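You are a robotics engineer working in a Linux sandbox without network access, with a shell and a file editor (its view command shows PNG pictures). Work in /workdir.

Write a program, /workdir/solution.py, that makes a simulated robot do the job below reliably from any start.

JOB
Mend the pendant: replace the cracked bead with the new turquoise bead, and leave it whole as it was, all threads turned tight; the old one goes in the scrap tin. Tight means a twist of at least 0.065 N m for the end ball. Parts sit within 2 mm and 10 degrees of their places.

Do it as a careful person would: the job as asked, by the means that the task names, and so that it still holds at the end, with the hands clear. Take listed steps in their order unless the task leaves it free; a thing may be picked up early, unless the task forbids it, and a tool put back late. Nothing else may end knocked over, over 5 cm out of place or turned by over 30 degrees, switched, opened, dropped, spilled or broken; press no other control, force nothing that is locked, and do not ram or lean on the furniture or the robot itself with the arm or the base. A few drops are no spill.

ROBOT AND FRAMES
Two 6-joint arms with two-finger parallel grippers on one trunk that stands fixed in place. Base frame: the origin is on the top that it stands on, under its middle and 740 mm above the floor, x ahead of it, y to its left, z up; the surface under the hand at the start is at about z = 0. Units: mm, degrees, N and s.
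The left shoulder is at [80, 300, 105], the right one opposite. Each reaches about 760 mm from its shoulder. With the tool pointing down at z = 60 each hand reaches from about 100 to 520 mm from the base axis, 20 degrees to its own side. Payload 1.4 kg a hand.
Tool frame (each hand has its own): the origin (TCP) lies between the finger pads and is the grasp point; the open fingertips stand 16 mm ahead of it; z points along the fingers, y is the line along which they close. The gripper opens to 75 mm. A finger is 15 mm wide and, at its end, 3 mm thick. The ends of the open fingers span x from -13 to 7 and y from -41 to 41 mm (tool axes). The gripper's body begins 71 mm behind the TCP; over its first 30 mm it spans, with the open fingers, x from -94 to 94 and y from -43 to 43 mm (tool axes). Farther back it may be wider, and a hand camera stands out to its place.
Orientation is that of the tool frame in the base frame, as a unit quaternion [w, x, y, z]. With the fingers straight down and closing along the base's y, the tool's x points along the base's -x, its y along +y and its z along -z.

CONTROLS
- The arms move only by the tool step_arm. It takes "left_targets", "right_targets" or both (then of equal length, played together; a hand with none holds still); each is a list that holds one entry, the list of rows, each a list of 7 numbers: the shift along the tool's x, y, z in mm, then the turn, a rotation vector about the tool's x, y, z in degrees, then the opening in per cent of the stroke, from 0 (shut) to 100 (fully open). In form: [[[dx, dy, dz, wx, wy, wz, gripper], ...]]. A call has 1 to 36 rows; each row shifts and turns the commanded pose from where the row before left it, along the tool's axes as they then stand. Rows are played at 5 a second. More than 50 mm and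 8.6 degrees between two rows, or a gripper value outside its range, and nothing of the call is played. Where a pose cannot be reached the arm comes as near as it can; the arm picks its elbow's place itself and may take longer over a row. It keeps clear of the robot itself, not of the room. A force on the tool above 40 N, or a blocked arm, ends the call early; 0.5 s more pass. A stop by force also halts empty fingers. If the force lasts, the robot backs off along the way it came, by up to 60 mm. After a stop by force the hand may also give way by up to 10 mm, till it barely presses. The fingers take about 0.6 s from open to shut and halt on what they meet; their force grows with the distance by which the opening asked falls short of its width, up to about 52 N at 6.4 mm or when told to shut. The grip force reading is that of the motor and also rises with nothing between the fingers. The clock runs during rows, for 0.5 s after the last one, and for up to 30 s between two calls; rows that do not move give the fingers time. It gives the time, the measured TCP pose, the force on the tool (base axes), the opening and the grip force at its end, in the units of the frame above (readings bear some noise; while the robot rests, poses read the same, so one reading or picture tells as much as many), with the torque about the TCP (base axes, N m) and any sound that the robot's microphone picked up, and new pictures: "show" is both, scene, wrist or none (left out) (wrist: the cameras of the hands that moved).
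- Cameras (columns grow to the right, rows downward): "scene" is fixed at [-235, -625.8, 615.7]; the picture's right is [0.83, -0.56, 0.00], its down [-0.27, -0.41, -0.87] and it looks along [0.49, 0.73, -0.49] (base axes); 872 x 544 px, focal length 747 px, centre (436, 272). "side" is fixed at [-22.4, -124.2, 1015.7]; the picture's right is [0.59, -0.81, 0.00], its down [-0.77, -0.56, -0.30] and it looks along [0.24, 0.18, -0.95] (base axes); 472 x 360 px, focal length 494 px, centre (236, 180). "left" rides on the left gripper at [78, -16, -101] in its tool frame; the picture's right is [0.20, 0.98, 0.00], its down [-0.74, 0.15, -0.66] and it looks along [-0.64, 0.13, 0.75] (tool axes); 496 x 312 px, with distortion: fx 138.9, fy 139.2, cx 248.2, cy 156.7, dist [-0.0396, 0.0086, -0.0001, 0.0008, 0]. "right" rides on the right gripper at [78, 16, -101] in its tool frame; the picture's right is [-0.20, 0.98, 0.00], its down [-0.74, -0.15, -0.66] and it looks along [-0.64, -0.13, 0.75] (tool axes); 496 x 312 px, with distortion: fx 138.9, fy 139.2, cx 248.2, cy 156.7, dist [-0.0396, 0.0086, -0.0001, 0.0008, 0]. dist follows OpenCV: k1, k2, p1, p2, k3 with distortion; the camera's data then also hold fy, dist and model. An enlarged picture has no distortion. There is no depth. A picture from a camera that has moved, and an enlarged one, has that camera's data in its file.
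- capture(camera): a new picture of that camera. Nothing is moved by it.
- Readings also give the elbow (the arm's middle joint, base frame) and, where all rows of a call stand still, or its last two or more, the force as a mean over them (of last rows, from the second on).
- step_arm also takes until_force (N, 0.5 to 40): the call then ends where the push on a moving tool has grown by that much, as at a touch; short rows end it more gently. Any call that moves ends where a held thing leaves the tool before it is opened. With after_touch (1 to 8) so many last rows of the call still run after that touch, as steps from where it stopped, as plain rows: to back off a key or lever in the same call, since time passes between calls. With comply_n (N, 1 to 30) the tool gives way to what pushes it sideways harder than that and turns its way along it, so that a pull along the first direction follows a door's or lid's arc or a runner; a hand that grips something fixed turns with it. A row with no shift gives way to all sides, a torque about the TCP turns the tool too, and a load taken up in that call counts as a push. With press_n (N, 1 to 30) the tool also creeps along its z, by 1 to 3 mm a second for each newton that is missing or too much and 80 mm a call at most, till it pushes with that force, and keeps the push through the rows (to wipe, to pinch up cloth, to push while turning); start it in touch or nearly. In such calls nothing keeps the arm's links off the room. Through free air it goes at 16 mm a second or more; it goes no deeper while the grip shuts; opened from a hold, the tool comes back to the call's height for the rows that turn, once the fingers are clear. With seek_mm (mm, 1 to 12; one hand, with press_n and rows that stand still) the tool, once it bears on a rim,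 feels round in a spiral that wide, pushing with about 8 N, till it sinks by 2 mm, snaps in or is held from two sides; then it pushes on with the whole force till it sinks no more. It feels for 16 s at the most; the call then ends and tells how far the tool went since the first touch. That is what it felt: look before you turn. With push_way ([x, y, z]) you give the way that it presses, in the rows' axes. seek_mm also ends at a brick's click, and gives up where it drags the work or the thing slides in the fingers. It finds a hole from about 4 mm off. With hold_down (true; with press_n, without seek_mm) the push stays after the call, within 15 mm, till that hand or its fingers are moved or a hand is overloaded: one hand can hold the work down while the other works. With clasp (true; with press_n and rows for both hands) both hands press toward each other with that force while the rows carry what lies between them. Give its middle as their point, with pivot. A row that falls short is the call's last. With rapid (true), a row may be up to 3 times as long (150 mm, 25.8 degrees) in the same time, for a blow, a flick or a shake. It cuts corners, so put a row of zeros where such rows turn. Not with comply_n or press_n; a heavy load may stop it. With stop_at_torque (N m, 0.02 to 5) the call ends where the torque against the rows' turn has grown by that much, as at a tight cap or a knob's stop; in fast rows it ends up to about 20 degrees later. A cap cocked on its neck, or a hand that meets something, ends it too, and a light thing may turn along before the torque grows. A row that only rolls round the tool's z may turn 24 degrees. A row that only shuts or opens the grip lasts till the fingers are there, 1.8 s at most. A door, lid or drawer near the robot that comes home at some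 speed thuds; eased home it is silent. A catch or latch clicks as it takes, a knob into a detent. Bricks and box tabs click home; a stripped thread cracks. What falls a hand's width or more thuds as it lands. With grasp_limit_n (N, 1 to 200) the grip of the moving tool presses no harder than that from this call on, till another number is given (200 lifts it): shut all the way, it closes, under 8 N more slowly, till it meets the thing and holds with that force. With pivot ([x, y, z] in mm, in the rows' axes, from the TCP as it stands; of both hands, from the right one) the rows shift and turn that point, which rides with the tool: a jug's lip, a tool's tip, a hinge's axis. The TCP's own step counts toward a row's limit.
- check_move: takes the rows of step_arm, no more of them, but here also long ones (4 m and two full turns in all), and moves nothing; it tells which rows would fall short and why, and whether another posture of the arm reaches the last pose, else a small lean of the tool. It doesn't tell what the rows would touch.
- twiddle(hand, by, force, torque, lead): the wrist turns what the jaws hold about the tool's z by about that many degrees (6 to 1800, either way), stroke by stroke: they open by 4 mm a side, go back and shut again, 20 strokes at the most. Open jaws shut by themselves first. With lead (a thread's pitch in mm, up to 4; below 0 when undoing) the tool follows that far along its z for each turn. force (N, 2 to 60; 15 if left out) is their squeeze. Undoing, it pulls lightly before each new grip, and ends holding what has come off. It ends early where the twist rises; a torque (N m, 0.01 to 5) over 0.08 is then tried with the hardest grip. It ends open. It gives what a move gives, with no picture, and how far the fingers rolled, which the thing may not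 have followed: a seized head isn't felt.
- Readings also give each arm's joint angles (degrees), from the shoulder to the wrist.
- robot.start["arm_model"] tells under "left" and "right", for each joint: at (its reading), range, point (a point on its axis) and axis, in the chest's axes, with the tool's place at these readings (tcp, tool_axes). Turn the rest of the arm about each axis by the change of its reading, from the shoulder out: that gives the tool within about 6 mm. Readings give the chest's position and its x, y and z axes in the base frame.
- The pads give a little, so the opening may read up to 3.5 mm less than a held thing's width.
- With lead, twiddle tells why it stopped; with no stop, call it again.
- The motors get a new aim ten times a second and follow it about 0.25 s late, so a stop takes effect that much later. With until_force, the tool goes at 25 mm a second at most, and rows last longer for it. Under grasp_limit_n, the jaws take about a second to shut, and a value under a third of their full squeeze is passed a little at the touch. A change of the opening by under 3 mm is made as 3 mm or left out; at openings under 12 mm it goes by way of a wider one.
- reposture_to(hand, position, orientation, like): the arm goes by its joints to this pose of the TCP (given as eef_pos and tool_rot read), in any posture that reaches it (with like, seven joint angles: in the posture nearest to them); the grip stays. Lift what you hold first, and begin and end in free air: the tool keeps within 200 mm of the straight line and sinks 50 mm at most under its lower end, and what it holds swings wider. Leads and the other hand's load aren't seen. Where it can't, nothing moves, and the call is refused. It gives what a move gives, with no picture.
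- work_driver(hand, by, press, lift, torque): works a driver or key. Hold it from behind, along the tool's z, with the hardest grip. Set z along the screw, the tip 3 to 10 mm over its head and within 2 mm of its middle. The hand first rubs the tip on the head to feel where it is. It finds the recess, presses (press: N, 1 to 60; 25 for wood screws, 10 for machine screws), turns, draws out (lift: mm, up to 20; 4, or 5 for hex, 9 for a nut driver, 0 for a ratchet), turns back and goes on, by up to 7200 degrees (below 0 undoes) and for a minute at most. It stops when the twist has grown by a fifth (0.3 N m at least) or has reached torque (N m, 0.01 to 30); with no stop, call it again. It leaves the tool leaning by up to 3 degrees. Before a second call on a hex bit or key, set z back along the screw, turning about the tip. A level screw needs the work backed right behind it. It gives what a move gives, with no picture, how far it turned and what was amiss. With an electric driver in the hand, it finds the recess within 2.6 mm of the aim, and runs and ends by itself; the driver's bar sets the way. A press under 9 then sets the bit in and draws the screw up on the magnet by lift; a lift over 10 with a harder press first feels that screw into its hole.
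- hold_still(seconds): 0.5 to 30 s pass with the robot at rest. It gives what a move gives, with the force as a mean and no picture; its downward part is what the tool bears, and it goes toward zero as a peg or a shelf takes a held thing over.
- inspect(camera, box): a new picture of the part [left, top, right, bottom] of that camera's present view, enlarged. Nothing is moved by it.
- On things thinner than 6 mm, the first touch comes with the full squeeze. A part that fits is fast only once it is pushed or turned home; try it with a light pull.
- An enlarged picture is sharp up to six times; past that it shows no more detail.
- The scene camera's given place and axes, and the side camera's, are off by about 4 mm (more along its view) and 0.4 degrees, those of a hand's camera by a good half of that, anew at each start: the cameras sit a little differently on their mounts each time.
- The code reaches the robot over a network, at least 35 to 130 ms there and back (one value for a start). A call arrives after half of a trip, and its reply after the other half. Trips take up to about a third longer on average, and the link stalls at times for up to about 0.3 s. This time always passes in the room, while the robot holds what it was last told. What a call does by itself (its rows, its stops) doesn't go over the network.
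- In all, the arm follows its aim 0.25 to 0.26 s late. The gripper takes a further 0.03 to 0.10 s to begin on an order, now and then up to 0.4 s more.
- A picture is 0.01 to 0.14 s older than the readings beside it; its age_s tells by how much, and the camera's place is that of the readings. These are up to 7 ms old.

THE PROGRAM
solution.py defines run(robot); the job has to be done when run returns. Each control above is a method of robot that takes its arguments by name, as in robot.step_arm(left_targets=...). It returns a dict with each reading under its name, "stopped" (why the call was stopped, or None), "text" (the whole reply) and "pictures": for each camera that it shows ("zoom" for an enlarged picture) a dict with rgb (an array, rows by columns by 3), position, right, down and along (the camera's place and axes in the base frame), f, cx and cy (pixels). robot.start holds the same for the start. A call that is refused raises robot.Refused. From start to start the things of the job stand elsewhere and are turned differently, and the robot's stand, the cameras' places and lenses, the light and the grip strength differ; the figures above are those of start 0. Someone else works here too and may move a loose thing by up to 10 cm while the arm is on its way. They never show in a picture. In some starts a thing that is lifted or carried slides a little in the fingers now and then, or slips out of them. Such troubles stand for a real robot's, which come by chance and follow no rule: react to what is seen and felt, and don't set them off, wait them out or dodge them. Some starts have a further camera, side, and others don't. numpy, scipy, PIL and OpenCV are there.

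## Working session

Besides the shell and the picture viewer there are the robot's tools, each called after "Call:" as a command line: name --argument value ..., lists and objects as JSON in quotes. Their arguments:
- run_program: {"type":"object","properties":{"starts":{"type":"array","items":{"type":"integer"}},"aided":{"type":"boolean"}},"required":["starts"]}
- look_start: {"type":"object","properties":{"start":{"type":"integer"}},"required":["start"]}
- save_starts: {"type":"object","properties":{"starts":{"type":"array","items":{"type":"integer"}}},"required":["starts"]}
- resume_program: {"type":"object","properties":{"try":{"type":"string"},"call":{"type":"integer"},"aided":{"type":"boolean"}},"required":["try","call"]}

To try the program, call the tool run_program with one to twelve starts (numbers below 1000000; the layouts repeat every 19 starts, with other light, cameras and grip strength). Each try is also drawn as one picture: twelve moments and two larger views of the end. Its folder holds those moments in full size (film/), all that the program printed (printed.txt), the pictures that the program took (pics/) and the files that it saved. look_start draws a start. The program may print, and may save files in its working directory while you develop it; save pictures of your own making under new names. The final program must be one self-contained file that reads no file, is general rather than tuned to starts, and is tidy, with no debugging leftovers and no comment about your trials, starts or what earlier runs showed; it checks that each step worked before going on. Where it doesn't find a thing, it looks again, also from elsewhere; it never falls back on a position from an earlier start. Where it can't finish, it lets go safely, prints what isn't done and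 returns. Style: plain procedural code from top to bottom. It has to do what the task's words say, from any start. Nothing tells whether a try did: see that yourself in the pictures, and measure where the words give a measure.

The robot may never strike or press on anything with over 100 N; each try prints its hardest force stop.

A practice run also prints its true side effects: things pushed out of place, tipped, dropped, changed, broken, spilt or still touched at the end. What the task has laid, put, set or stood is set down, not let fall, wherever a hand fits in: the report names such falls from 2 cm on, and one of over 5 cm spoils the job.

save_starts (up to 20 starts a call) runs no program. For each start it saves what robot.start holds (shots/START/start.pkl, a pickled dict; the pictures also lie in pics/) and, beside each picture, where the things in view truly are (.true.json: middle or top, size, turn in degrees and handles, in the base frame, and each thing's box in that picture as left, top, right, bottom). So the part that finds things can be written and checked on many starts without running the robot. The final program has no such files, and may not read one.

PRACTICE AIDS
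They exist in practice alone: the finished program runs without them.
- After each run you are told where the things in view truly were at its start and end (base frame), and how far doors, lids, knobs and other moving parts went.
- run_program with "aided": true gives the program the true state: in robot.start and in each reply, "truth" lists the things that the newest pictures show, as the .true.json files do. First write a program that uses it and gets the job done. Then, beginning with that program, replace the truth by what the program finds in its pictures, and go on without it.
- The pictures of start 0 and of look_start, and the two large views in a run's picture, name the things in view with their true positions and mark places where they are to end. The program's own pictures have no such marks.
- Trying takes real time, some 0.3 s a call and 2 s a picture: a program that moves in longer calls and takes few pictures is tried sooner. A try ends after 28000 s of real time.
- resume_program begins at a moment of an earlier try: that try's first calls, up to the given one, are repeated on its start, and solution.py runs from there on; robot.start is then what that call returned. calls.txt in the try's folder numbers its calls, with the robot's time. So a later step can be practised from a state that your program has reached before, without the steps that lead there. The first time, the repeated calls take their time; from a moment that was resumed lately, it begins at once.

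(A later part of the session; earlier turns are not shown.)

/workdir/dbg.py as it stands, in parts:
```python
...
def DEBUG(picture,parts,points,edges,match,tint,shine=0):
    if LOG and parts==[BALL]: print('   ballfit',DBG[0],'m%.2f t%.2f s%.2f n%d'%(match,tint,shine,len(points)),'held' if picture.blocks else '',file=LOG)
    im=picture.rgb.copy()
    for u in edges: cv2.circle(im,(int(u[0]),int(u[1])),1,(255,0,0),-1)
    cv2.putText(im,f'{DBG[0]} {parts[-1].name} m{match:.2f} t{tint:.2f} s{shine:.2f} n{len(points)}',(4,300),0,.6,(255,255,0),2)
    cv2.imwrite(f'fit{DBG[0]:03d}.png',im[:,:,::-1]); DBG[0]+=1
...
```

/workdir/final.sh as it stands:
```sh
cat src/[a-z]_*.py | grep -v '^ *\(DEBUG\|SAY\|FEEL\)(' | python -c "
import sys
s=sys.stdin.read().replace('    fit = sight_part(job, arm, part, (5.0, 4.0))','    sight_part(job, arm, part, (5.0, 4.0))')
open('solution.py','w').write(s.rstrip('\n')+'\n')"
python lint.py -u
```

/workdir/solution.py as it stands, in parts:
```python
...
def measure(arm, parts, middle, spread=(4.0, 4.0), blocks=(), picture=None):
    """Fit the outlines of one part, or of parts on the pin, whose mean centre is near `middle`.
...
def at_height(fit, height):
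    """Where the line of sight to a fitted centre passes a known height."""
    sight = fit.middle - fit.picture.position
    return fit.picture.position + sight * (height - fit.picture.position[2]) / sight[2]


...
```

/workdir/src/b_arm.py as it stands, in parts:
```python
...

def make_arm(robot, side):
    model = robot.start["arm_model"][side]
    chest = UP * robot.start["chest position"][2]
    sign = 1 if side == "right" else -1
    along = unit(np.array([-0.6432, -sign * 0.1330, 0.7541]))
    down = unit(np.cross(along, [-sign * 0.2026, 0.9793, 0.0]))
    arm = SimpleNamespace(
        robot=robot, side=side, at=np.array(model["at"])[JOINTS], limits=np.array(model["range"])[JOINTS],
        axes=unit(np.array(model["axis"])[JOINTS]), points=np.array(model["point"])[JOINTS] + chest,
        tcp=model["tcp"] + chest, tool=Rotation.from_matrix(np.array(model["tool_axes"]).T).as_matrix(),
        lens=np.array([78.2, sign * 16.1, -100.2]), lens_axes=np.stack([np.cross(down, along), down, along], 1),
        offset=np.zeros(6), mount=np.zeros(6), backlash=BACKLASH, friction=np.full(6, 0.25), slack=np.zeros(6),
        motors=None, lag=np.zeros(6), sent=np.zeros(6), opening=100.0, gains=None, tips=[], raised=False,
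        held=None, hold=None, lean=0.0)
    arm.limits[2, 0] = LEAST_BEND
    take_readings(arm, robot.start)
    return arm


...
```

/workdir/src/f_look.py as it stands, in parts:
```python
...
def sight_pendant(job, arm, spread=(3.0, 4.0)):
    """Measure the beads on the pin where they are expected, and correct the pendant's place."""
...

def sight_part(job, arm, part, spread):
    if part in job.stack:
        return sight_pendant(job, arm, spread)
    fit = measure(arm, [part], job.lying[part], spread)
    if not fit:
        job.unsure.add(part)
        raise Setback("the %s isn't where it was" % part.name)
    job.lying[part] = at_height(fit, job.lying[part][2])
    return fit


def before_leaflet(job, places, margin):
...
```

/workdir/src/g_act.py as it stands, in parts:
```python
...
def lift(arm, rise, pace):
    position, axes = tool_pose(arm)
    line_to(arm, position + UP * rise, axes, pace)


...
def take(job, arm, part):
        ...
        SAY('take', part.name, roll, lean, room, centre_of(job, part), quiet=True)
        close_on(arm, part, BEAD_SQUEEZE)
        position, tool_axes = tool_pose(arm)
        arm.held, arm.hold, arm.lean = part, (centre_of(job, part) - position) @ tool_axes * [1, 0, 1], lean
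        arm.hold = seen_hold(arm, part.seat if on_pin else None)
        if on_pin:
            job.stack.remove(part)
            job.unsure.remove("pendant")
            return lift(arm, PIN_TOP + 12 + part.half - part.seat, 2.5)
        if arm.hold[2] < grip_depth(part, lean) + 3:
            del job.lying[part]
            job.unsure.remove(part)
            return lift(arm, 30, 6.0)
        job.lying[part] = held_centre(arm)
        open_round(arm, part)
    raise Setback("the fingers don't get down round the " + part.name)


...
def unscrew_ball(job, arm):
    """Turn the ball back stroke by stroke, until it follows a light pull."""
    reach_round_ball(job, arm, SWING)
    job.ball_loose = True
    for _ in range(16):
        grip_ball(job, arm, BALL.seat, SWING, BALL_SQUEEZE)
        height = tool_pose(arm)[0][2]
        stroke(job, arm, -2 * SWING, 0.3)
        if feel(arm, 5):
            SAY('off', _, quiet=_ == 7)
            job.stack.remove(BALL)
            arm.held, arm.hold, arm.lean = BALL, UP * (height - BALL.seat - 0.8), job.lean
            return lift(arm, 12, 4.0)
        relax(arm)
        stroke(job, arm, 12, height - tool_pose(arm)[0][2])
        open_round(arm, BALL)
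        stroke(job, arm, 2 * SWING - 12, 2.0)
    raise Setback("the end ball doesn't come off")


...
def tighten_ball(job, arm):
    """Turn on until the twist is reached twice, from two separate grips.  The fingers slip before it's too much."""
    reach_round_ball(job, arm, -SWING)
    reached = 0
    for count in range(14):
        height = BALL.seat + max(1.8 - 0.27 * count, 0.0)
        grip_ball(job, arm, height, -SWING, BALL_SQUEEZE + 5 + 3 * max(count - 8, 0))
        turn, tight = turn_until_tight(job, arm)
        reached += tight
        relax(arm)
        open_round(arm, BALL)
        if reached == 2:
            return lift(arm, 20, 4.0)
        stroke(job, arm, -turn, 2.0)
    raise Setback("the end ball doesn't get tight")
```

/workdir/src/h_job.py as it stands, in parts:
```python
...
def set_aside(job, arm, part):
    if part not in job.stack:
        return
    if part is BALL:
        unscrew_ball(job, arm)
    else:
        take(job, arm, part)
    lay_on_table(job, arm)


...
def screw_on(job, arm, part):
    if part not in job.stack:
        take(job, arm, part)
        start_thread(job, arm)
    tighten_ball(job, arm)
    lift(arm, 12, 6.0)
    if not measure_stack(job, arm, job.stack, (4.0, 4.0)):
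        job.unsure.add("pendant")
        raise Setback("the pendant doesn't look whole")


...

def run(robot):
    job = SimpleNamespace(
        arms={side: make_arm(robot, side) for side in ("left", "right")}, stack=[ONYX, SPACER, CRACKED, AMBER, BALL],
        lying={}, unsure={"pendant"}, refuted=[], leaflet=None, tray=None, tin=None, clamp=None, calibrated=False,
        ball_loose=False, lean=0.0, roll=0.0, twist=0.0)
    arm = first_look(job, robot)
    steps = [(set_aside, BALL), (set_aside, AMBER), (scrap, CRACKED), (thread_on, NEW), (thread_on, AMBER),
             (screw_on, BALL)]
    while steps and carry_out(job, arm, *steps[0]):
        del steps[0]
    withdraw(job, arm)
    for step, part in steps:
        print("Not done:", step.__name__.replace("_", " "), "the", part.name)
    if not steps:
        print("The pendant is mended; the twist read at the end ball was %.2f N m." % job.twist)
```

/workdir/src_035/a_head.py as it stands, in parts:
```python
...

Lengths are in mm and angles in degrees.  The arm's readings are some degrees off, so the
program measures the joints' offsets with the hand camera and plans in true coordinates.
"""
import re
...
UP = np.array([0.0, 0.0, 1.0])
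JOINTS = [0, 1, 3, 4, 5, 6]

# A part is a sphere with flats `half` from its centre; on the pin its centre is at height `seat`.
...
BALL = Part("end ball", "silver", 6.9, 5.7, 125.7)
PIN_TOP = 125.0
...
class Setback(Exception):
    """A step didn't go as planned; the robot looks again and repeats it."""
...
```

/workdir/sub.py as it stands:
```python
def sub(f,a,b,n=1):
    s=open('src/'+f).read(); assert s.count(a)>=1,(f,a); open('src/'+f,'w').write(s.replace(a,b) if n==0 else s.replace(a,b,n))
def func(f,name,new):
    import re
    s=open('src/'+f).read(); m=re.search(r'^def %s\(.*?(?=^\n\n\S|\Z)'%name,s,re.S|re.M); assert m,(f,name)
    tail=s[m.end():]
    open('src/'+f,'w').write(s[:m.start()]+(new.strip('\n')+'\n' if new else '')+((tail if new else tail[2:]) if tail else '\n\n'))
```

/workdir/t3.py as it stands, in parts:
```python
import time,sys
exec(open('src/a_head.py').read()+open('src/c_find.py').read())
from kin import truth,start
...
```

```bash
cd /workdir && python - <<'E'
from sub import *
sub('g_act.py','''    fit = sight_part(job, arm, part, (5.0, 4.0))
    SAY('by size', part.name, fit.middle - job.lying[part], quiet=True)
''','''    sight_part(job, arm, part, (5.0, 4.0))
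''')
func('f_look.py','sight_part','''
def sight_part(job, arm, part, spread):
    """Measure a part where it is expected, and correct its place."""
    if part in job.stack:
        sight_pendant(job, arm, spread)
    elif fit := measure(arm, [part], job.lying[part], spread):
        job.lying[part] = at_height(fit, job.lying[part][2])
    else:
        job.unsure.add(part)
        raise Setback("the %s isn't where it was" % part.name)
''')
sub('a_head.py','''Lengths are in mm and angles in degrees.  The arm's readings are some degrees off, so the
program measures the joints' offsets with the hand camera and plans in true coordinates.
''','''One arm does the work.  It unscrews the end ball and lays it and the amber bead on the table, sets
the cracked bead in the scrap tin, threads the new bead and the amber one, and screws the ball tight.

Lengths are in mm and angles in degrees.  The arm's readings are some degrees off, so the
program measures the joints' offsets with the hand camera and plans in true coordinates.
''')
sub('a_head.py','JOINTS = [0, 1, 3, 4, 5, 6]\n','JOINTS = [0, 1, 3, 4, 5, 6]    # the readings of the six joints that move\n')
sub('b_arm.py','''def make_arm(robot, side):
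''','''def make_arm(robot, side):
    """An arm's model and state.

    `offset` is the true joint angles less those read, `slack` the commanded angles less those reached,
    `mount` the camera's shift and turn from its nominal place, `hold` the held part's centre in tool axes.
    """
''')
sub('h_job.py','''def run(robot):
''','''def run(robot):
    # `stack` is what sits on the pin, `lying` has the loose parts' centres, and what is `unsure` must be looked for.
''')
sub('g_act.py','''            return lift(arm, PIN_TOP + 12 + part.half - part.seat, 2.5)
''','''            lift(arm, PIN_TOP + 12 + part.half - part.seat, 2.5)
            return
''')
sub('g_act.py','''            return lift(arm, 30, 6.0)
''','''            lift(arm, 30, 6.0)
            return
''')
sub('g_act.py','''            return lift(arm, 12, 4.0)
''','''            lift(arm, 12, 4.0)
            return
''')
sub('g_act.py','''            return lift(arm, 20, 4.0)
''','''            lift(arm, 32, 5.0)
            return
''')
sub('h_job.py','''    tighten_ball(job, arm)
    lift(arm, 12, 6.0)
''','''    tighten_ball(job, arm)
''')
sub('h_job.py','''    if part not in job.stack:
        return
    if part is BALL:''','''    if part not in job.stack:
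        return
    if part is BALL:''')
E
sh final.sh; python --version; sed -n 1,30p solution.py; sed -n '/^def touch_floor/,$p' solution.py
```

```text
Python 3.13.15
"""Mend the bead pendant: swap the cracked bead for the new one and screw the end ball back on.

One arm does the work.  It unscrews the end ball and lays it and the amber bead on the table, sets
the cracked bead in the scrap tin, threads the new bead and the amber one, and screws the ball tight.

Lengths are in mm and angles in degrees.  The arm's readings are some degrees off, so the
program measures the joints' offsets with the hand camera and plans in true coordinates.
"""
import re
from collections import namedtuple
from types import SimpleNamespace

import cv2
import numpy as np
from scipy.ndimage import gaussian_filter1d
from scipy.optimize import least_squares
from scipy.spatial.transform import Rotation

UP = np.array([0.0, 0.0, 1.0])
JOINTS = [0, 1, 3, 4, 5, 6]    # the readings of the six joints that move

# A part is a sphere with flats `half` from its centre; on the pin its centre is at height `seat`.
Part = namedtuple("Part", "name colour radius half seat")
ONYX = Part("onyx bead", "dark", 8.7, 7.5, 65.6)
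SPACER = Part("spacer bead", "silver", 7.0, 6.0, 79.0)
CRACKED = Part("cracked bead", "green", 11.4, 9.5, 94.5)
NEW = Part("turquoise bead", "green", 11.4, 9.5, 94.5)
AMBER = Part("amber bead", "amber", 9.35, 8.0, 112.0)
BALL = Part("end ball", "silver", 6.9, 5.7, 125.7)
PIN_TOP = 125.0
def touch_floor(job, arm, part):
    """With the open fingers round a loose part, feel for what it lies on."""
    if feel(arm, -25, 4.5):
        raise Setback("the %s isn't as high as it seemed" % part.name)
    relax(arm)
    position, axes = tool_pose(arm)
    job.lying[part][2] = (position + FINGERTIPS @ axes.T)[:, 2].min() + part.half
    lift(arm, 7, 3.0)
    sight_part(job, arm, part, (5.0, 4.0))


def take(job, arm, part):
    """Grip a part from above and lift it clear."""
    open_round(arm, part)
    centre, on_pin = centre_of(job, part), part in job.stack
    job.unsure.add("pendant" if on_pin else part)
    roll, lean, room = choose_grip(job, arm, centre, grip_depth(part, job.lean), arm.gap, np.arange(job.lean, 43, 2.5))
    if room < -10:
        job.refuted.append(centre[:2])
        raise Setback("the %s is out of reach" % part.name)
    axes = hand_axes(arm, centre, roll, lean)
    behind = -grip_depth(part, lean) * axes[:, 2]
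    aside = 0.0 if on_pin else away_from_rims(job, arm, centre, centre + behind, axes)
    top = max(centre[2] + 27, PIN_TOP + 14) if on_pin else centre[2] + 34
    travel(job, arm, above(centre, top) + behind, roll, lean)
    for rise, spread in ((16.0, (9.0, 8.0)), (8.0, (3.0, 4.0))):
        sight_part(job, arm, part, spread)
        line_to(arm, centre_of(job, part) + UP * rise + behind + aside, axes, 4.0)
    if not on_pin:
        touch_floor(job, arm, part)
    for _ in range(3):
        line_to(arm, centre_of(job, part) + behind, tool_pose(arm)[1], 3.0)
        sight_part(job, arm, part, (2.0, 4.0))
        settle_at(arm, centre_of(job, part) + behind, axes, 0.7)
        close_on(arm, part, BEAD_SQUEEZE)
        position, tool_axes = tool_pose(arm)
        arm.held, arm.hold, arm.lean = part, (centre_of(job, part) - position) @ tool_axes * [1, 0, 1], lean
        arm.hold = seen_hold(arm, part.seat if on_pin else None)
        if on_pin:
            job.stack.remove(part)
            job.unsure.remove("pendant")
            lift(arm, PIN_TOP + 12 + part.half - part.seat, 2.5)
            return
        if arm.hold[2] < grip_depth(part, lean) + 3:
            del job.lying[part]
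            job.unsure.remove(part)
            lift(arm, 30, 6.0)
            return
        job.lying[part] = held_centre(arm)
        open_round(arm, part)
    raise Setback("the fingers don't get down round the " + part.name)


def free_spot(job, arm):
    """A bare place on the table near the pendant, where the hand has room."""
    spheres = obstacles(job, arm)
    places = grid(np.arange(110, 520, 15), np.arange(-300, 301, 15), [0])
    room = length(places[:, None, :2] - spheres[spheres[:, 2] < 60, :2]).min(axis=1)
    reach = length(places[:, :2] - arm.points[0][:2])
    costs = (length(places[:, :2] - job.pendant) - 3 * np.minimum(room, 55) + 0.5 * np.abs(reach - 300)
             - 1.5 * np.minimum(length(places), 210))
    allowed = ((room > 30) & before_leaflet(job, places, 70)
               & (length(places[:, None, :2] - [job.tray[:2], job.tin[:2]]).min(axis=1) > 70))
    for place in places[allowed][np.argsort(costs[allowed])]:
        if choose_grip(job, arm, above(place, 7), 11.0, 36.0, [arm.lean])[2] > 12:
            return place
    raise Setback("there is no free place on the table")


def hover_over(job, arm, place, floor):
    """Carry the held part to a little above a place; gives the tool's axes."""
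    centre = above(place, floor + arm.held.half)
    roll, lean, _ = choose_grip(job, arm, centre, arm.hold[2], open_gap(arm.held), [arm.lean])
    axes = hand_axes(arm, centre, roll, lean)
    travel(job, arm, centre + UP * 35 - axes @ arm.hold, roll, lean)
    return axes


def put_down(job, arm, place, floor, axes):
    part, centre, arm.hold = arm.held, above(place, floor + arm.held.half), seen_hold(arm)
    line_to(arm, centre + UP * 8 - axes @ arm.hold, axes, 5.0)
    feel(arm, -25, 4.5)
    relax(arm)
    job.lying[part] = held_centre(arm)
    open_round(arm, part)
    lift(arm, 30, 6.0)
    sight_part(job, arm, part, (6.0, 8.0))


def set_on_pin(job, arm, roll, is_on):
    """Lower the held part onto the pin until `is_on`, told how deep it went, agrees; gives the tool's axes.

    A part that comes to rest on the pin's end is at a known height, which shows better how it's held.
    """
    part, axes = arm.held, hand_axes(arm, pin(job, 0), roll, arm.lean)
    touch = PIN_TOP + part.half
    travel(job, arm, pin(job, touch + 18) - axes @ arm.hold, roll, arm.lean)
    sight_pendant(job, arm, (6.0, 8.0))
    arm.hold = seen_hold(arm)
    for aside in PIN_TRIES:
        line_to(arm, pin(job, touch + 4) + axes @ (aside - arm.hold), axes, 4.0)
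        sight_pendant(job, arm)
        settle_at(arm, pin(job, touch + 4) + axes @ (aside - arm.hold), axes, 0.35)
        feel(arm, -11)
        if part is not BALL and 1 < touch - held_centre(arm)[2] < 4:
            feel(arm, -4, 2.0)
        relax(arm)
        depth = touch - held_centre(arm)[2]
        resting = seen_hold(arm, touch) if depth < (1.2 if part is BALL else 4) else arm.hold
        if is_on(depth):
            return axes
        arm.hold = resting
        line_to(arm, above(held_centre(arm), touch + 5) - axes @ arm.hold, axes, 3.0)
    raise Setback("the %s doesn't go onto the pin" % part.name)


# ---------------------------------------------------------------- the thread

SWING = 100.0
BALL_DEPTH = 11.2    # keeps the fingertips off the bead below
BALL_SQUEEZE = 35.0
TIGHT = 0.115    # N m as read, which includes the wrist's friction


def stroke_path(job, arm, turn, rise, shares):
    """Joint angles that turn the hand clockwise about the pin."""
    position, axes = tool_pose(arm)
    turns = [rotation(-UP * turn * share) for share in shares]
    return joint_path(arm, [(pin(job, rise * share) + matrix @ (position - pin(job, 0)), matrix @ axes)
                            for share, matrix in zip(shares, turns)])


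def stroke(job, arm, turn, rise=0.0):
    follow(arm, stroke_path(job, arm, turn, rise, eased(int(abs(turn) / 4.5) + 2)))


def stroke_lean(job, arm):
    """The least lean with which the wrist can swing both ways over the pin."""
    def cost(lean):
        return lean + 3 * max(posture(arm, pin(job, 139), hand_axes(arm, pin(job, 0), roll, lean))[1]
                              for roll in np.linspace(-SWING, SWING, 9))
    return min(np.arange(0.0, 11.0, 2.0), key=cost)


def reach_round_ball(job, arm, roll):
    open_round(arm, BALL)
    axes = hand_axes(arm, pin(job, 0), roll, job.lean)
    travel(job, arm, pin(job, BALL.seat + 16) - BALL_DEPTH * axes[:, 2], roll, job.lean)
    sight_pendant(job, arm, (6.0, 8.0))


def grip_ball(job, arm, height, roll, squeeze):
    """Take hold of the ball on its thread; the open fingers are round it already."""
    axes = hand_axes(arm, pin(job, 0), roll, job.lean)
    sight_pendant(job, arm)
    target = pin(job, height) - BALL_DEPTH * axes[:, 2]
    line_to(arm, target, axes, 3.0)
    settle_at(arm, target, axes, 0.7)
    close_on(arm, BALL, squeeze)


def unscrew_ball(job, arm):
    """Turn the ball back stroke by stroke, until it follows a light pull."""
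    reach_round_ball(job, arm, SWING)
    job.ball_loose = True
    for _ in range(16):
        grip_ball(job, arm, BALL.seat, SWING, BALL_SQUEEZE)
        height = tool_pose(arm)[0][2]
        stroke(job, arm, -2 * SWING, 0.3)
        if feel(arm, 5):
            job.stack.remove(BALL)
            arm.held, arm.hold, arm.lean = BALL, UP * (height - BALL.seat - 0.8), job.lean
            lift(arm, 12, 4.0)
            return
        relax(arm)
        stroke(job, arm, 12, height - tool_pose(arm)[0][2])
        open_round(arm, BALL)
        stroke(job, arm, 2 * SWING - 12, 2.0)
    raise Setback("the end ball doesn't come off")


def start_thread(job, arm):
    """Set the ball on the pin and turn it until it withstands a pull."""
    def caught(depth):
        if not 0 < depth < 6:
            return False
        stroke(job, arm, 2 * SWING, -1.5)
        relax(arm)
        if not feel(arm, 5):
            return True
        lift(arm, 4, 3.0)
        stroke(job, arm, -2 * SWING)
        return False

    set_on_pin(job, arm, -SWING, caught)
    relax(arm)
    job.stack.append(BALL)
    open_round(arm, BALL)
    lift(arm, 12, 4.0)


def turn_until_tight(job, arm):
    """One stroke in small steps, as a single reading of the twist is too noisy; gives its turn and if it got tight."""
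    shares, twists = np.arange(1, 61) / 60, []
    targets = np.array(stroke_path(job, arm, 2 * SWING, -1.2, shares)) - arm.offset
    aims = led_aims(arm, targets)
    for first in range(0, len(targets), 2):
        play_aims(arm, aims[first:first + 3], targets[first:first + 2])
        twists.append(arm.reply[arm.side + "_torque"][2])
        job.twist = np.mean(twists[-4:])
        if sum(twists[-4:]) > 4 * TIGHT:
            return 2 * SWING * shares[first + 1], True
    return 2 * SWING, False


def tighten_ball(job, arm):
    """Turn on until the twist is reached twice, from two separate grips.  The fingers slip before it's too much."""
    reach_round_ball(job, arm, -SWING)
    reached = 0
    for count in range(14):
        height = BALL.seat + max(1.8 - 0.27 * count, 0.0)
        grip_ball(job, arm, height, -SWING, BALL_SQUEEZE + 5 + 3 * max(count - 8, 0))
        turn, tight = turn_until_tight(job, arm)
        reached += tight
        relax(arm)
        open_round(arm, BALL)
        if reached == 2:
            lift(arm, 32, 5.0)
            return
        stroke(job, arm, -turn, 2.0)
    raise Setback("the end ball doesn't get tight")


# ---------------------------------------------------------------- the job

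def lay_on_table(job, arm):
    place = free_spot(job, arm)
    put_down(job, arm, place, 0.0, hover_over(job, arm, place, 0.0))


def set_aside(job, arm, part):
    if part not in job.stack:
        return
    if part is BALL:
        unscrew_ball(job, arm)
    else:
        take(job, arm, part)
    lay_on_table(job, arm)


def scrap(job, arm, part):
    take(job, arm, part)
    for _ in range(3):
        find_tin(job, arm)
        axes = hover_over(job, arm, job.tin, TIN_FLOOR)
        if sight_tin(job, arm):
            put_down(job, arm, job.tin, TIN_FLOOR, axes)
            break
    if arm.held or not sight_tin(job, arm):
        raise Setback("the scrap tin isn't where it was")


def thread_on(job, arm, part):
    if part not in job.stack:
        take(job, arm, part)
        roll = choose_grip(job, arm, pin(job, part.seat), arm.hold[2], open_gap(part), [arm.lean])[0]
        axes = set_on_pin(job, arm, roll, lambda depth: depth > 4)
        line_to(arm, above(held_centre(arm), part.seat + 3) - axes @ arm.hold, axes, 2.5)
        feel(arm, -10)
        relax(arm)
        job.stack.append(part)
        open_round(arm, part)
        lift(arm, PIN_TOP + 12 - part.seat, 5.0)
    sight_pendant(job, arm)


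def screw_on(job, arm, part):
    if part not in job.stack:
        take(job, arm, part)
        start_thread(job, arm)
    tighten_ball(job, arm)
    if not measure_stack(job, arm, job.stack, (4.0, 4.0)):
        job.unsure.add("pendant")
        raise Setback("the pendant doesn't look whole")


def recover(job, arm):
    """After a setback: note what was dropped, and get the hand clear."""
    part, arm.held = arm.held, None
    relax(arm)
    if part:
        set_fingers(arm, 0)
    if part and grips(arm, part):
        arm.held = part
    else:
        set_fingers(arm, open_gap(NEW))
        if part:
            job.lying[part] = above(held_centre(arm), part.half)
            job.unsure.add(part)
    lift(arm, max(TRAVEL_HEIGHT - 10 - tool_pose(arm)[0][2], 1.0), 5.0)


def withdraw(job, arm):
    """Set down what is held and take the hand away from the pendant."""
    for _ in range(3):
        try:
            recover(job, arm)
            if arm.held:
                lay_on_table(job, arm)
            view_over(job, arm, job.pendant + 70 * unit(arm.points[0][:2] - job.pendant))
            return
        except (Setback, arm.robot.Refused) as setback:
            print("Setback:", setback)


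def carry_out(job, arm, step, part):
    """Do one step; after each setback, look again and come at it from another side.  Gives whether it worked."""
    for attempt, roll in enumerate((0, 0, 45, -45, 80, -80)):
        job.roll = roll
        try:
            if attempt:
                recover(job, arm)
            if "pendant" in job.unsure:
                get_bearings(job, arm)
            if arm.held:
                lay_on_table(job, arm)
            if part in job.unsure:
                find_part(job, arm, part)
            step(job, arm, part)
            return True
        except (Setback, arm.robot.Refused) as setback:
            print("Setback:", setback)
    return False


def run(robot):
    # `stack` is what sits on the pin, `lying` has the loose parts' centres, and what is `unsure` must be looked for.
    job = SimpleNamespace(
        arms={side: make_arm(robot, side) for side in ("left", "right")}, stack=[ONYX, SPACER, CRACKED, AMBER, BALL],
        lying={}, unsure={"pendant"}, refuted=[], leaflet=None, tray=None, tin=None, clamp=None, calibrated=False,
        ball_loose=False, lean=0.0, roll=0.0, twist=0.0)
    arm = first_look(job, robot)
    steps = [(set_aside, BALL), (set_aside, AMBER), (scrap, CRACKED), (thread_on, NEW), (thread_on, AMBER),
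             (screw_on, BALL)]
    while steps and carry_out(job, arm, *steps[0]):
        del steps[0]
    withdraw(job, arm)
    for step, part in steps:
        print("Not done:", step.__name__.replace("_", " "), "the", part.name)
    if not steps:
        print("The pendant is mended; the twist read at the end ball was %.2f N m." % job.twist)
```

```bash
cd /workdir && cp -r src src_037 && cp solution.py solution_037.py && grep -c "SAY\|DEBUG\|truth" solution.py
```

```text
0
```

Call:
run_program --starts '[100,101,102,103,104,105,106,107,108,109,110,111]'

```text
start 100: the program ran to its end; ended at 1008 s after 770 calls; force stops 0; side effects: none; picture: runs/037_start100/film.png
truly, at the start (base frame, mm): pendant clamp middle [151.0, 97.0, 63.0], turned -101.0 degrees; onyx bead middle [151.0, 97.0, 66.0], turned -101.0 degrees; spacer bead middle [151.0, 97.0, 79.0], turned -101.0 degrees; turquoise bead middle [211.0, 240.0, 16.0], turned -111.0 degrees; amber bead middle [151.0, 97.0, 112.0], turned -101.0 degrees; end ball middle [151.0, 97.0, 126.0], turned -101.0 degrees; cracked bead middle [151.0, 97.0, 94.0], turned -101.0 degrees; scrap tin top [174.0, -64.0, 4.0], turned -107.0 degrees; leaflet middle [404.0, 185.0, 133.0], turned -90.0 degrees; bead tray middle [206.0, 252.0, 7.0], turned -83.0 degrees; scrap tin middle [174.0, -64.0, 9.0], turned -107.0 degrees
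truly, at the end (base frame, mm): pendant clamp middle [151.0, 97.0, 63.0], turned -102.0 degrees; onyx bead middle [151.0, 97.0, 65.0], turned -103.0 degrees; spacer bead middle [151.0, 97.0, 79.0], turned -104.0 degrees; turquoise bead middle [151.0, 97.0, 94.0], turned -102.0 degrees; amber bead middle [151.0, 97.0, 112.0], turned -128.0 degrees; end ball middle [151.0, 97.0, 126.0], turned -174.0 degrees; cracked bead middle [175.0, -61.0, 14.0], turned -145.0 degrees; scrap tin top [174.0, -64.0, 4.0], turned -107.0 degrees; bead tray middle [206.0, 252.0, 7.0], turned -83.0 degrees; leaflet middle [404.0, 185.0, 133.0], turned -90.0 degrees; scrap tin middle [174.0, -64.0, 9.0], turned -107.0 degrees
The pendant is mended; the twist read at the end ball was 0.12 N m.

start 101: the program ran to its end; ended at 1041 s after 785 calls; force stops 0; side effects: none; picture: runs/037_start101/film.png
truly, at the start (base frame, mm): pendant clamp middle [129.0, -28.0, 63.0], turned -63.0 degrees; onyx bead middle [129.0, -28.0, 66.0], turned -63.0 degrees; spacer bead middle [129.0, -28.0, 79.0], turned -63.0 degrees; turquoise bead middle [319.0, 138.0, 10.0], turned -6.0 degrees; amber bead middle [129.0, -28.0, 112.0], turned -63.0 degrees; end ball middle [129.0, -28.0, 126.0], turned -63.0 degrees; cracked bead middle [129.0, -28.0, 94.0], turned -63.0 degrees; scrap tin top [223.0, -186.0, 4.0], turned -60.0 degrees; scrap tin middle [223.0, -186.0, 9.0], turned -60.0 degrees; bead tray middle [226.0, 129.0, 7.0], turned -99.0 degrees; leaflet middle [460.0, -73.0, 133.0], turned -91.0 degrees
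truly, at the end (base frame, mm): pendant clamp middle [129.0, -28.0, 63.0], turned -63.0 degrees; onyx bead middle [129.0, -28.0, 65.0], turned -64.0 degrees; spacer bead middle [128.0, -28.0, 79.0], turned -64.0 degrees; turquoise bead middle [129.0, -28.0, 94.0], turned 69.0 degrees; amber bead middle [129.0, -29.0, 112.0], turned -71.0 degrees; end ball middle [129.0, -28.0, 126.0], turned -84.0 degrees; cracked bead middle [223.0, -190.0, 14.0], turned -112.0 degrees; scrap tin top [222.0, -187.0, 4.0], turned -61.0 degrees; scrap tin middle [222.0, -187.0, 9.0], turned -61.0 degrees; bead tray middle [226.0, 129.0, 7.0], turned -99.0 degrees; leaflet middle [460.0, -73.0, 133.0], turned -91.0 degrees
The pendant is mended; the twist read at the end ball was 0.18 N m.

start 102: the program ran to its end; ended at 1058 s after 794 calls; force stops 0; side effects: none; picture: runs/037_start102/film.png
truly, at the start (base frame, mm): pendant clamp middle [251.0, 89.0, 63.0], turned -110.0 degrees; onyx bead middle [251.0, 89.0, 66.0], turned -110.0 degrees; spacer bead middle [251.0, 89.0, 79.0], turned -110.0 degrees; turquoise bead middle [252.0, 246.0, 16.0], turned -22.0 degrees; amber bead middle [251.0, 89.0, 112.0], turned -110.0 degrees; end ball middle [251.0, 89.0, 126.0], turned -110.0 degrees; cracked bead middle [251.0, 89.0, 94.0], turned -110.0 degrees; scrap tin top [241.0, -67.0, 4.0], turned -94.0 degrees; bead tray middle [254.0, 244.0, 7.0], turned -74.0 degrees; leaflet middle [492.0, 111.0, 133.0], turned -79.0 degrees; scrap tin middle [241.0, -67.0, 9.0], turned -94.0 degrees
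truly, at the end (base frame, mm): pendant clamp middle [251.0, 89.0, 63.0], turned -110.0 degrees; onyx bead middle [251.0, 89.0, 65.0], turned -111.0 degrees; spacer bead middle [251.0, 89.0, 79.0], turned -112.0 degrees; turquoise bead middle [251.0, 89.0, 94.0], turned -82.0 degrees; amber bead middle [251.0, 89.0, 112.0], turned -105.0 degrees; end ball middle [251.0, 89.0, 126.0], turned -130.0 degrees; cracked bead middle [243.0, -66.0, 14.0], turned -156.0 degrees; scrap tin top [241.0, -67.0, 4.0], turned -94.0 degrees; bead tray middle [254.0, 244.0, 7.0], turned -74.0 degrees; scrap tin middle [241.0, -67.0, 9.0], turned -94.0 degrees; leaflet middle [492.0, 111.0, 133.0], turned -79.0 degrees
The pendant is mended; the twist read at the end ball was 0.12 N m.

start 103: the program ran to its end; ended at 1090 s after 804 calls; force stops 0; side effects: none; picture: runs/037_start103/film.png
truly, at the start (base frame, mm): pendant clamp middle [172.0, -25.0, 63.0], turned -103.0 degrees; onyx bead middle [172.0, -25.0, 66.0], turned -103.0 degrees; spacer bead middle [172.0, -25.0, 79.0], turned -103.0 degrees; turquoise bead middle [172.0, 136.0, 16.0], turned -179.0 degrees; amber bead middle [172.0, -25.0, 112.0], turned -103.0 degrees; end ball middle [172.0, -25.0, 126.0], turned -103.0 degrees; cracked bead middle [172.0, -25.0, 94.0], turned -103.0 degrees; scrap tin top [207.0, -170.0, 4.0], turned -118.0 degrees; scrap tin middle [207.0, -170.0, 9.0], turned -118.0 degrees; bead tray middle [214.0, 131.0, 7.0], turned -94.0 degrees; leaflet middle [446.0, 9.0, 133.0], turned -99.0 degrees
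truly, at the end (base frame, mm): pendant clamp middle [171.0, -25.0, 63.0], turned -103.0 degrees; onyx bead middle [171.0, -25.0, 65.0], turned -104.0 degrees; spacer bead middle [171.0, -25.0, 79.0], turned -105.0 degrees; turquoise bead middle [171.0, -25.0, 94.0], turned -111.0 degrees; amber bead middle [171.0, -25.0, 112.0], turned -115.0 degrees; end ball middle [171.0, -25.0, 126.0], turned -145.0 degrees; cracked bead middle [204.0, -173.0, 14.0], turned -115.0 degrees; scrap tin top [207.0, -170.0, 4.0], turned -118.0 degrees; scrap tin middle [207.0, -170.0, 9.0], turned -118.0 degrees; bead tray middle [214.0, 131.0, 7.0], turned -94.0 degrees; leaflet middle [446.0, 9.0, 133.0], turned -99.0 degrees
The pendant is mended; the twist read at the end ball was 0.15 N m.

start 104: the program ran to its end; ended at 1104 s after 801 calls; force stops 0; side effects: none; picture: runs/037_start104/film.png
truly, at the start (base frame, mm): pendant clamp middle [109.0, 38.0, 63.0], turned -76.0 degrees; onyx bead middle [109.0, 38.0, 66.0], turned -76.0 degrees; spacer bead middle [109.0, 38.0, 79.0], turned -76.0 degrees; turquoise bead middle [216.0, 139.0, 16.0], turned 29.0 degrees; amber bead middle [109.0, 38.0, 112.0], turned -76.0 degrees; end ball middle [109.0, 38.0, 126.0], turned -76.0 degrees; cracked bead middle [109.0, 38.0, 94.0], turned -76.0 degrees; scrap tin top [212.0, -123.0, 4.0], turned -98.0 degrees; scrap tin middle [212.0, -123.0, 9.0], turned -98.0 degrees; bead tray middle [189.0, 189.0, 7.0], turned -91.0 degrees; leaflet middle [471.0, -80.0, 133.0], turned -89.0 degrees
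truly, at the end (base frame, mm): pendant clamp middle [109.0, 38.0, 63.0], turned -76.0 degrees; onyx bead middle [109.0, 38.0, 65.0], turned -77.0 degrees; spacer bead middle [109.0, 38.0, 79.0], turned -78.0 degrees; turquoise bead middle [109.0, 39.0, 94.0], turned 37.0 degrees; amber bead middle [109.0, 38.0, 112.0], turned -124.0 degrees; end ball middle [109.0, 38.0, 126.0], turned -105.0 degrees; cracked bead middle [209.0, -123.0, 14.0], turned 0.0 degrees; scrap tin top [212.0, -123.0, 4.0], turned -98.0 degrees; bead tray middle [190.0, 189.0, 7.0], turned -91.0 degrees; scrap tin middle [212.0, -123.0, 9.0], turned -98.0 degrees; leaflet middle [471.0, -80.0, 133.0], turned -89.0 degrees
Setback: the end ball isn't where it was
The pendant is mended; the twist read at the end ball was 0.12 N m.

start 105: the program ran to its end; ended at 1261 s after 846 calls; force stops 0; side effects: none; picture: runs/037_start105/film.png
truly, at the start (base frame, mm): pendant clamp middle [81.0, -119.0, 63.0], turned -86.0 degrees; onyx bead middle [81.0, -119.0, 66.0], turned -86.0 degrees; spacer bead middle [81.0, -119.0, 79.0], turned -86.0 degrees; turquoise bead middle [190.0, 90.0, 16.0], turned 164.0 degrees; amber bead middle [81.0, -119.0, 112.0], turned -86.0 degrees; end ball middle [81.0, -119.0, 126.0], turned -86.0 degrees; cracked bead middle [81.0, -119.0, 94.0], turned -86.0 degrees; scrap tin top [254.0, -228.0, 4.0], turned -71.0 degrees; scrap tin middle [254.0, -228.0, 9.0], turned -71.0 degrees; leaflet middle [447.0, -184.0, 133.0], turned -88.0 degrees; bead tray middle [212.0, 78.0, 7.0], turned -106.0 degrees
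truly, at the end (base frame, mm): pendant clamp middle [82.0, -119.0, 63.0], turned -86.0 degrees; onyx bead middle [81.0, -119.0, 66.0], turned -86.0 degrees; spacer bead middle [81.0, -119.0, 79.0], turned -87.0 degrees; turquoise bead middle [72.0, -19.0, 11.0], turned -169.0 degrees; amber bead middle [154.0, -2.0, 9.0], turned -134.0 degrees; end ball middle [266.0, -57.0, 6.0], turned -122.0 degrees; cracked bead middle [254.0, -239.0, 14.0], turned -153.0 degrees; scrap tin top [255.0, -234.0, 4.0], turned -71.0 degrees; bead tray middle [212.0, 78.0, 7.0], turned -106.0 degrees; leaflet middle [463.0, -203.0, 133.0], turned -92.0 degrees; scrap tin middle [255.0, -234.0, 9.0], turned -71.0 degrees
Setback: the turquoise bead isn't where it was
Setback: the pendant isn't where it was
Setback: the pendant isn't where it was
Setback: the pendant isn't where it was
Setback: the pendant isn't where it was
Setback: the pendant is nowhere to be seen
Setback: the pendant is nowhere to be seen
Not done: screw on the end ball

start 106: the program ran to its end; ended at 1029 s after 780 calls; force stops 0; side effects: none; picture: runs/037_start106/film.png
truly, at the start (base frame, mm): pendant clamp middle [214.0, 25.0, 63.0], turned -109.0 degrees; onyx bead middle [214.0, 25.0, 66.0], turned -109.0 degrees; spacer bead middle [214.0, 25.0, 79.0], turned -109.0 degrees; turquoise bead middle [245.0, 187.0, 16.0], turned -65.0 degrees; amber bead middle [214.0, 25.0, 112.0], turned -109.0 degrees; end ball middle [214.0, 25.0, 126.0], turned -109.0 degrees; cracked bead middle [214.0, 25.0, 94.0], turned -109.0 degrees; scrap tin top [307.0, -135.0, 4.0], turned -76.0 degrees; bead tray middle [275.0, 200.0, 7.0], turned -109.0 degrees; scrap tin middle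 [307.0, -135.0, 9.0], turned -76.0 degrees; leaflet middle [524.0, -67.0, 133.0], turned -81.0 degrees
truly, at the end (base frame, mm): pendant clamp middle [214.0, 26.0, 63.0], turned -110.0 degrees; onyx bead middle [214.0, 26.0, 65.0], turned -110.0 degrees; spacer bead middle [214.0, 26.0, 79.0], turned -111.0 degrees; turquoise bead middle [214.0, 25.0, 94.0], turned -111.0 degrees; amber bead middle [214.0, 26.0, 112.0], turned -111.0 degrees; end ball middle [214.0, 26.0, 126.0], turned -143.0 degrees; cracked bead middle [311.0, -142.0, 14.0], turned -107.0 degrees; scrap tin top [307.0, -135.0, 4.0], turned -76.0 degrees; bead tray middle [275.0, 200.0, 7.0], turned -109.0 degrees; scrap tin middle [307.0, -135.0, 9.0], turned -76.0 degrees; leaflet middle [524.0, -67.0, 133.0], turned -81.0 degrees
The pendant is mended; the twist read at the end ball was 0.14 N m.

start 107: the program ran to its end; ended at 1042 s after 778 calls; force stops 0; side effects: none; picture: runs/037_start107/film.png
truly, at the start (base frame, mm): pendant clamp middle [260.0, 36.0, 63.0], turned -97.0 degrees; onyx bead middle [260.0, 36.0, 66.0], turned -97.0 degrees; spacer bead middle [260.0, 36.0, 79.0], turned -97.0 degrees; turquoise bead middle [238.0, 196.0, 16.0], turned 6.0 degrees; amber bead middle [260.0, 36.0, 112.0], turned -97.0 degrees; end ball middle [260.0, 36.0, 126.0], turned -97.0 degrees; cracked bead middle [260.0, 36.0, 94.0], turned -97.0 degrees; scrap tin top [268.0, -123.0, 4.0], turned -102.0 degrees; bead tray middle [232.0, 195.0, 7.0], turned -102.0 degrees; scrap tin middle [268.0, -123.0, 9.0], turned -102.0 degrees; leaflet middle [502.0, 30.0, 133.0], turned -74.0 degrees
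truly, at the end (base frame, mm): pendant clamp middle [260.0, 36.0, 63.0], turned -97.0 degrees; onyx bead middle [260.0, 35.0, 65.0], turned -98.0 degrees; spacer bead middle [260.0, 35.0, 79.0], turned -99.0 degrees; turquoise bead middle [260.0, 35.0, 94.0], turned -35.0 degrees; amber bead middle [260.0, 35.0, 112.0], turned -96.0 degrees; end ball middle [260.0, 36.0, 126.0], turned -134.0 degrees; cracked bead middle [269.0, -120.0, 14.0], turned 151.0 degrees; scrap tin top [268.0, -123.0, 4.0], turned -102.0 degrees; bead tray middle [232.0, 195.0, 7.0], turned -102.0 degrees; scrap tin middle [268.0, -123.0, 9.0], turned -102.0 degrees; leaflet middle [502.0, 30.0, 133.0], turned -74.0 degrees
The pendant is mended; the twist read at the end ball was 0.15 N m.

start 108: the program ran to its end; ended at 1033 s after 786 calls; force stops 0; side effects: none; picture: runs/037_start108/film.png
truly, at the start (base frame, mm): pendant clamp middle [146.0, 58.0, 63.0], turned -69.0 degrees; onyx bead middle [146.0, 58.0, 66.0], turned -69.0 degrees; turquoise bead middle [276.0, 240.0, 16.0], turned 34.0 degrees; amber bead middle [146.0, 58.0, 112.0], turned -69.0 degrees; end ball middle [146.0, 58.0, 126.0], turned -69.0 degrees; cracked bead middle [146.0, 58.0, 94.0], turned -69.0 degrees; scrap tin top [285.0, -42.0, 4.0], turned -87.0 degrees; bead tray middle [252.0, 261.0, 7.0], turned -102.0 degrees; leaflet middle [465.0, 126.0, 133.0], turned -93.0 degrees; scrap tin middle [285.0, -42.0, 9.0], turned -87.0 degrees
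truly, at the end (base frame, mm): pendant clamp middle [146.0, 58.0, 63.0], turned -69.0 degrees; onyx bead middle [146.0, 59.0, 65.0], turned -69.0 degrees; spacer bead middle [146.0, 59.0, 79.0], turned -70.0 degrees; turquoise bead middle [146.0, 58.0, 94.0], turned -23.0 degrees; amber bead middle [146.0, 58.0, 112.0], turned -86.0 degrees; end ball middle [146.0, 58.0, 126.0], turned -114.0 degrees; cracked bead middle [288.0, -41.0, 14.0], turned -82.0 degrees; scrap tin top [285.0, -42.0, 4.0], turned -87.0 degrees; bead tray middle [252.0, 261.0, 7.0], turned -102.0 degrees; scrap tin middle [285.0, -42.0, 9.0], turned -87.0 degrees; leaflet middle [465.0, 126.0, 133.0], turned -93.0 degrees
The pendant is mended; the twist read at the end ball was 0.12 N m.

start 109: the program ran to its end; ended at 1042 s after 747 calls; force stops 0; side effects: none; picture: runs/037_start109/film.png
truly, at the start (base frame, mm): pendant clamp middle [119.0, 118.0, 63.0], turned -71.0 degrees; onyx bead middle [119.0, 118.0, 66.0], turned -71.0 degrees; spacer bead middle [119.0, 118.0, 79.0], turned -71.0 degrees; turquoise bead middle [229.0, 318.0, 16.0], turned -109.0 degrees; amber bead middle [119.0, 118.0, 112.0], turned -71.0 degrees; end ball middle [119.0, 118.0, 126.0], turned -71.0 degrees; cracked bead middle [119.0, 118.0, 94.0], turned -71.0 degrees; scrap tin top [300.0, -5.0, 4.0], turned -58.0 degrees; bead tray middle [270.0, 296.0, 7.0], turned -96.0 degrees; leaflet middle [486.0, 2.0, 133.0], turned -92.0 degrees; scrap tin middle [300.0, -5.0, 9.0], turned -58.0 degrees
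truly, at the end (base frame, mm): pendant clamp middle [119.0, 118.0, 63.0], turned -71.0 degrees; onyx bead middle [119.0, 118.0, 65.0], turned -71.0 degrees; spacer bead middle [119.0, 118.0, 79.0], turned -72.0 degrees; turquoise bead middle [120.0, 118.0, 94.0], turned -175.0 degrees; amber bead middle [120.0, 118.0, 112.0], turned -88.0 degrees; end ball middle [119.0, 118.0, 126.0], turned 157.0 degrees; cracked bead middle [300.0, -3.0, 14.0], turned -58.0 degrees; scrap tin top [300.0, -5.0, 4.0], turned -58.0 degrees; bead tray middle [270.0, 296.0, 7.0], turned -96.0 degrees; leaflet middle [486.0, 2.0, 133.0], turned -92.0 degrees; scrap tin middle [300.0, -5.0, 9.0], turned -58.0 degrees
The pendant is mended; the twist read at the end ball was 0.12 N m.

start 110: the program ran to its end; ended at 1057 s after 759 calls; force stops 0; side effects: none; picture: runs/037_start110/film.png
truly, at the start (base frame, mm): pendant clamp middle [131.0, 69.0, 63.0], turned -64.0 degrees; onyx bead middle [131.0, 69.0, 66.0], turned -64.0 degrees; spacer bead middle [131.0, 69.0, 79.0], turned -64.0 degrees; turquoise bead middle [238.0, 322.0, 16.0], turned -5.0 degrees; amber bead middle [131.0, 69.0, 112.0], turned -64.0 degrees; end ball middle [131.0, 69.0, 126.0], turned -64.0 degrees; cracked bead middle [131.0, 69.0, 94.0], turned -64.0 degrees; scrap tin top [264.0, -9.0, 4.0], turned -73.0 degrees; bead tray middle [239.0, 277.0, 7.0], turned -104.0 degrees; leaflet middle [480.0, 51.0, 133.0], turned -85.0 degrees; scrap tin middle [264.0, -9.0, 9.0], turned -73.0 degrees
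truly, at the end (base frame, mm): pendant clamp middle [132.0, 69.0, 63.0], turned -65.0 degrees; onyx bead middle [132.0, 69.0, 65.0], turned -65.0 degrees; spacer bead middle [132.0, 69.0, 79.0], turned -66.0 degrees; turquoise bead middle [132.0, 69.0, 94.0], turned 13.0 degrees; amber bead middle [132.0, 69.0, 112.0], turned -69.0 degrees; end ball middle [132.0, 69.0, 126.0], turned -126.0 degrees; cracked bead middle [266.0, -7.0, 14.0], turned -61.0 degrees; scrap tin top [264.0, -9.0, 4.0], turned -73.0 degrees; bead tray middle [239.0, 277.0, 7.0], turned -104.0 degrees; scrap tin middle [264.0, -9.0, 9.0], turned -73.0 degrees; leaflet middle [480.0, 51.0, 133.0], turned -85.0 degrees
The pendant is mended; the twist read at the end ball was 0.14 N m.

start 111: the program ran to its end; ended at 1100 s after 811 calls; force stops 0; side effects: none; picture: runs/037_start111/film.png
truly, at the start (base frame, mm): pendant clamp middle [219.0, 51.0, 63.0], turned -94.0 degrees; onyx bead middle [219.0, 51.0, 66.0], turned -94.0 degrees; spacer bead middle [219.0, 51.0, 79.0], turned -94.0 degrees; turquoise bead middle [288.0, 163.0, 16.0], turned -134.0 degrees; amber bead middle [219.0, 51.0, 112.0], turned -94.0 degrees; end ball middle [219.0, 51.0, 126.0], turned -94.0 degrees; cracked bead middle [219.0, 51.0, 94.0], turned -94.0 degrees; scrap tin top [267.0, -67.0, 4.0], turned -86.0 degrees; bead tray middle [276.0, 198.0, 7.0], turned -96.0 degrees; scrap tin middle [267.0, -67.0, 9.0], turned -86.0 degrees; leaflet middle [503.0, 6.0, 133.0], turned -103.0 degrees
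truly, at the end (base frame, mm): pendant clamp middle [218.0, 51.0, 63.0], turned -94.0 degrees; onyx bead middle [218.0, 52.0, 65.0], turned -95.0 degrees; spacer bead middle [218.0, 52.0, 79.0], turned -96.0 degrees; turquoise bead middle [219.0, 52.0, 94.0], turned -163.0 degrees; amber bead middle [219.0, 52.0, 112.0], turned -97.0 degrees; end ball middle [218.0, 51.0, 126.0], turned -133.0 degrees; cracked bead middle [270.0, -66.0, 14.0], turned -120.0 degrees; scrap tin top [267.0, -67.0, 4.0], turned -86.0 degrees; bead tray middle [275.0, 198.0, 7.0], turned -96.0 degrees; scrap tin middle [267.0, -67.0, 9.0], turned -86.0 degrees; leaflet middle [503.0, 6.0, 133.0], turned -103.0 degrees
Setback: the end ball isn't where it was
The pendant is mended; the twist read at the end ball was 0.15 N m.
```

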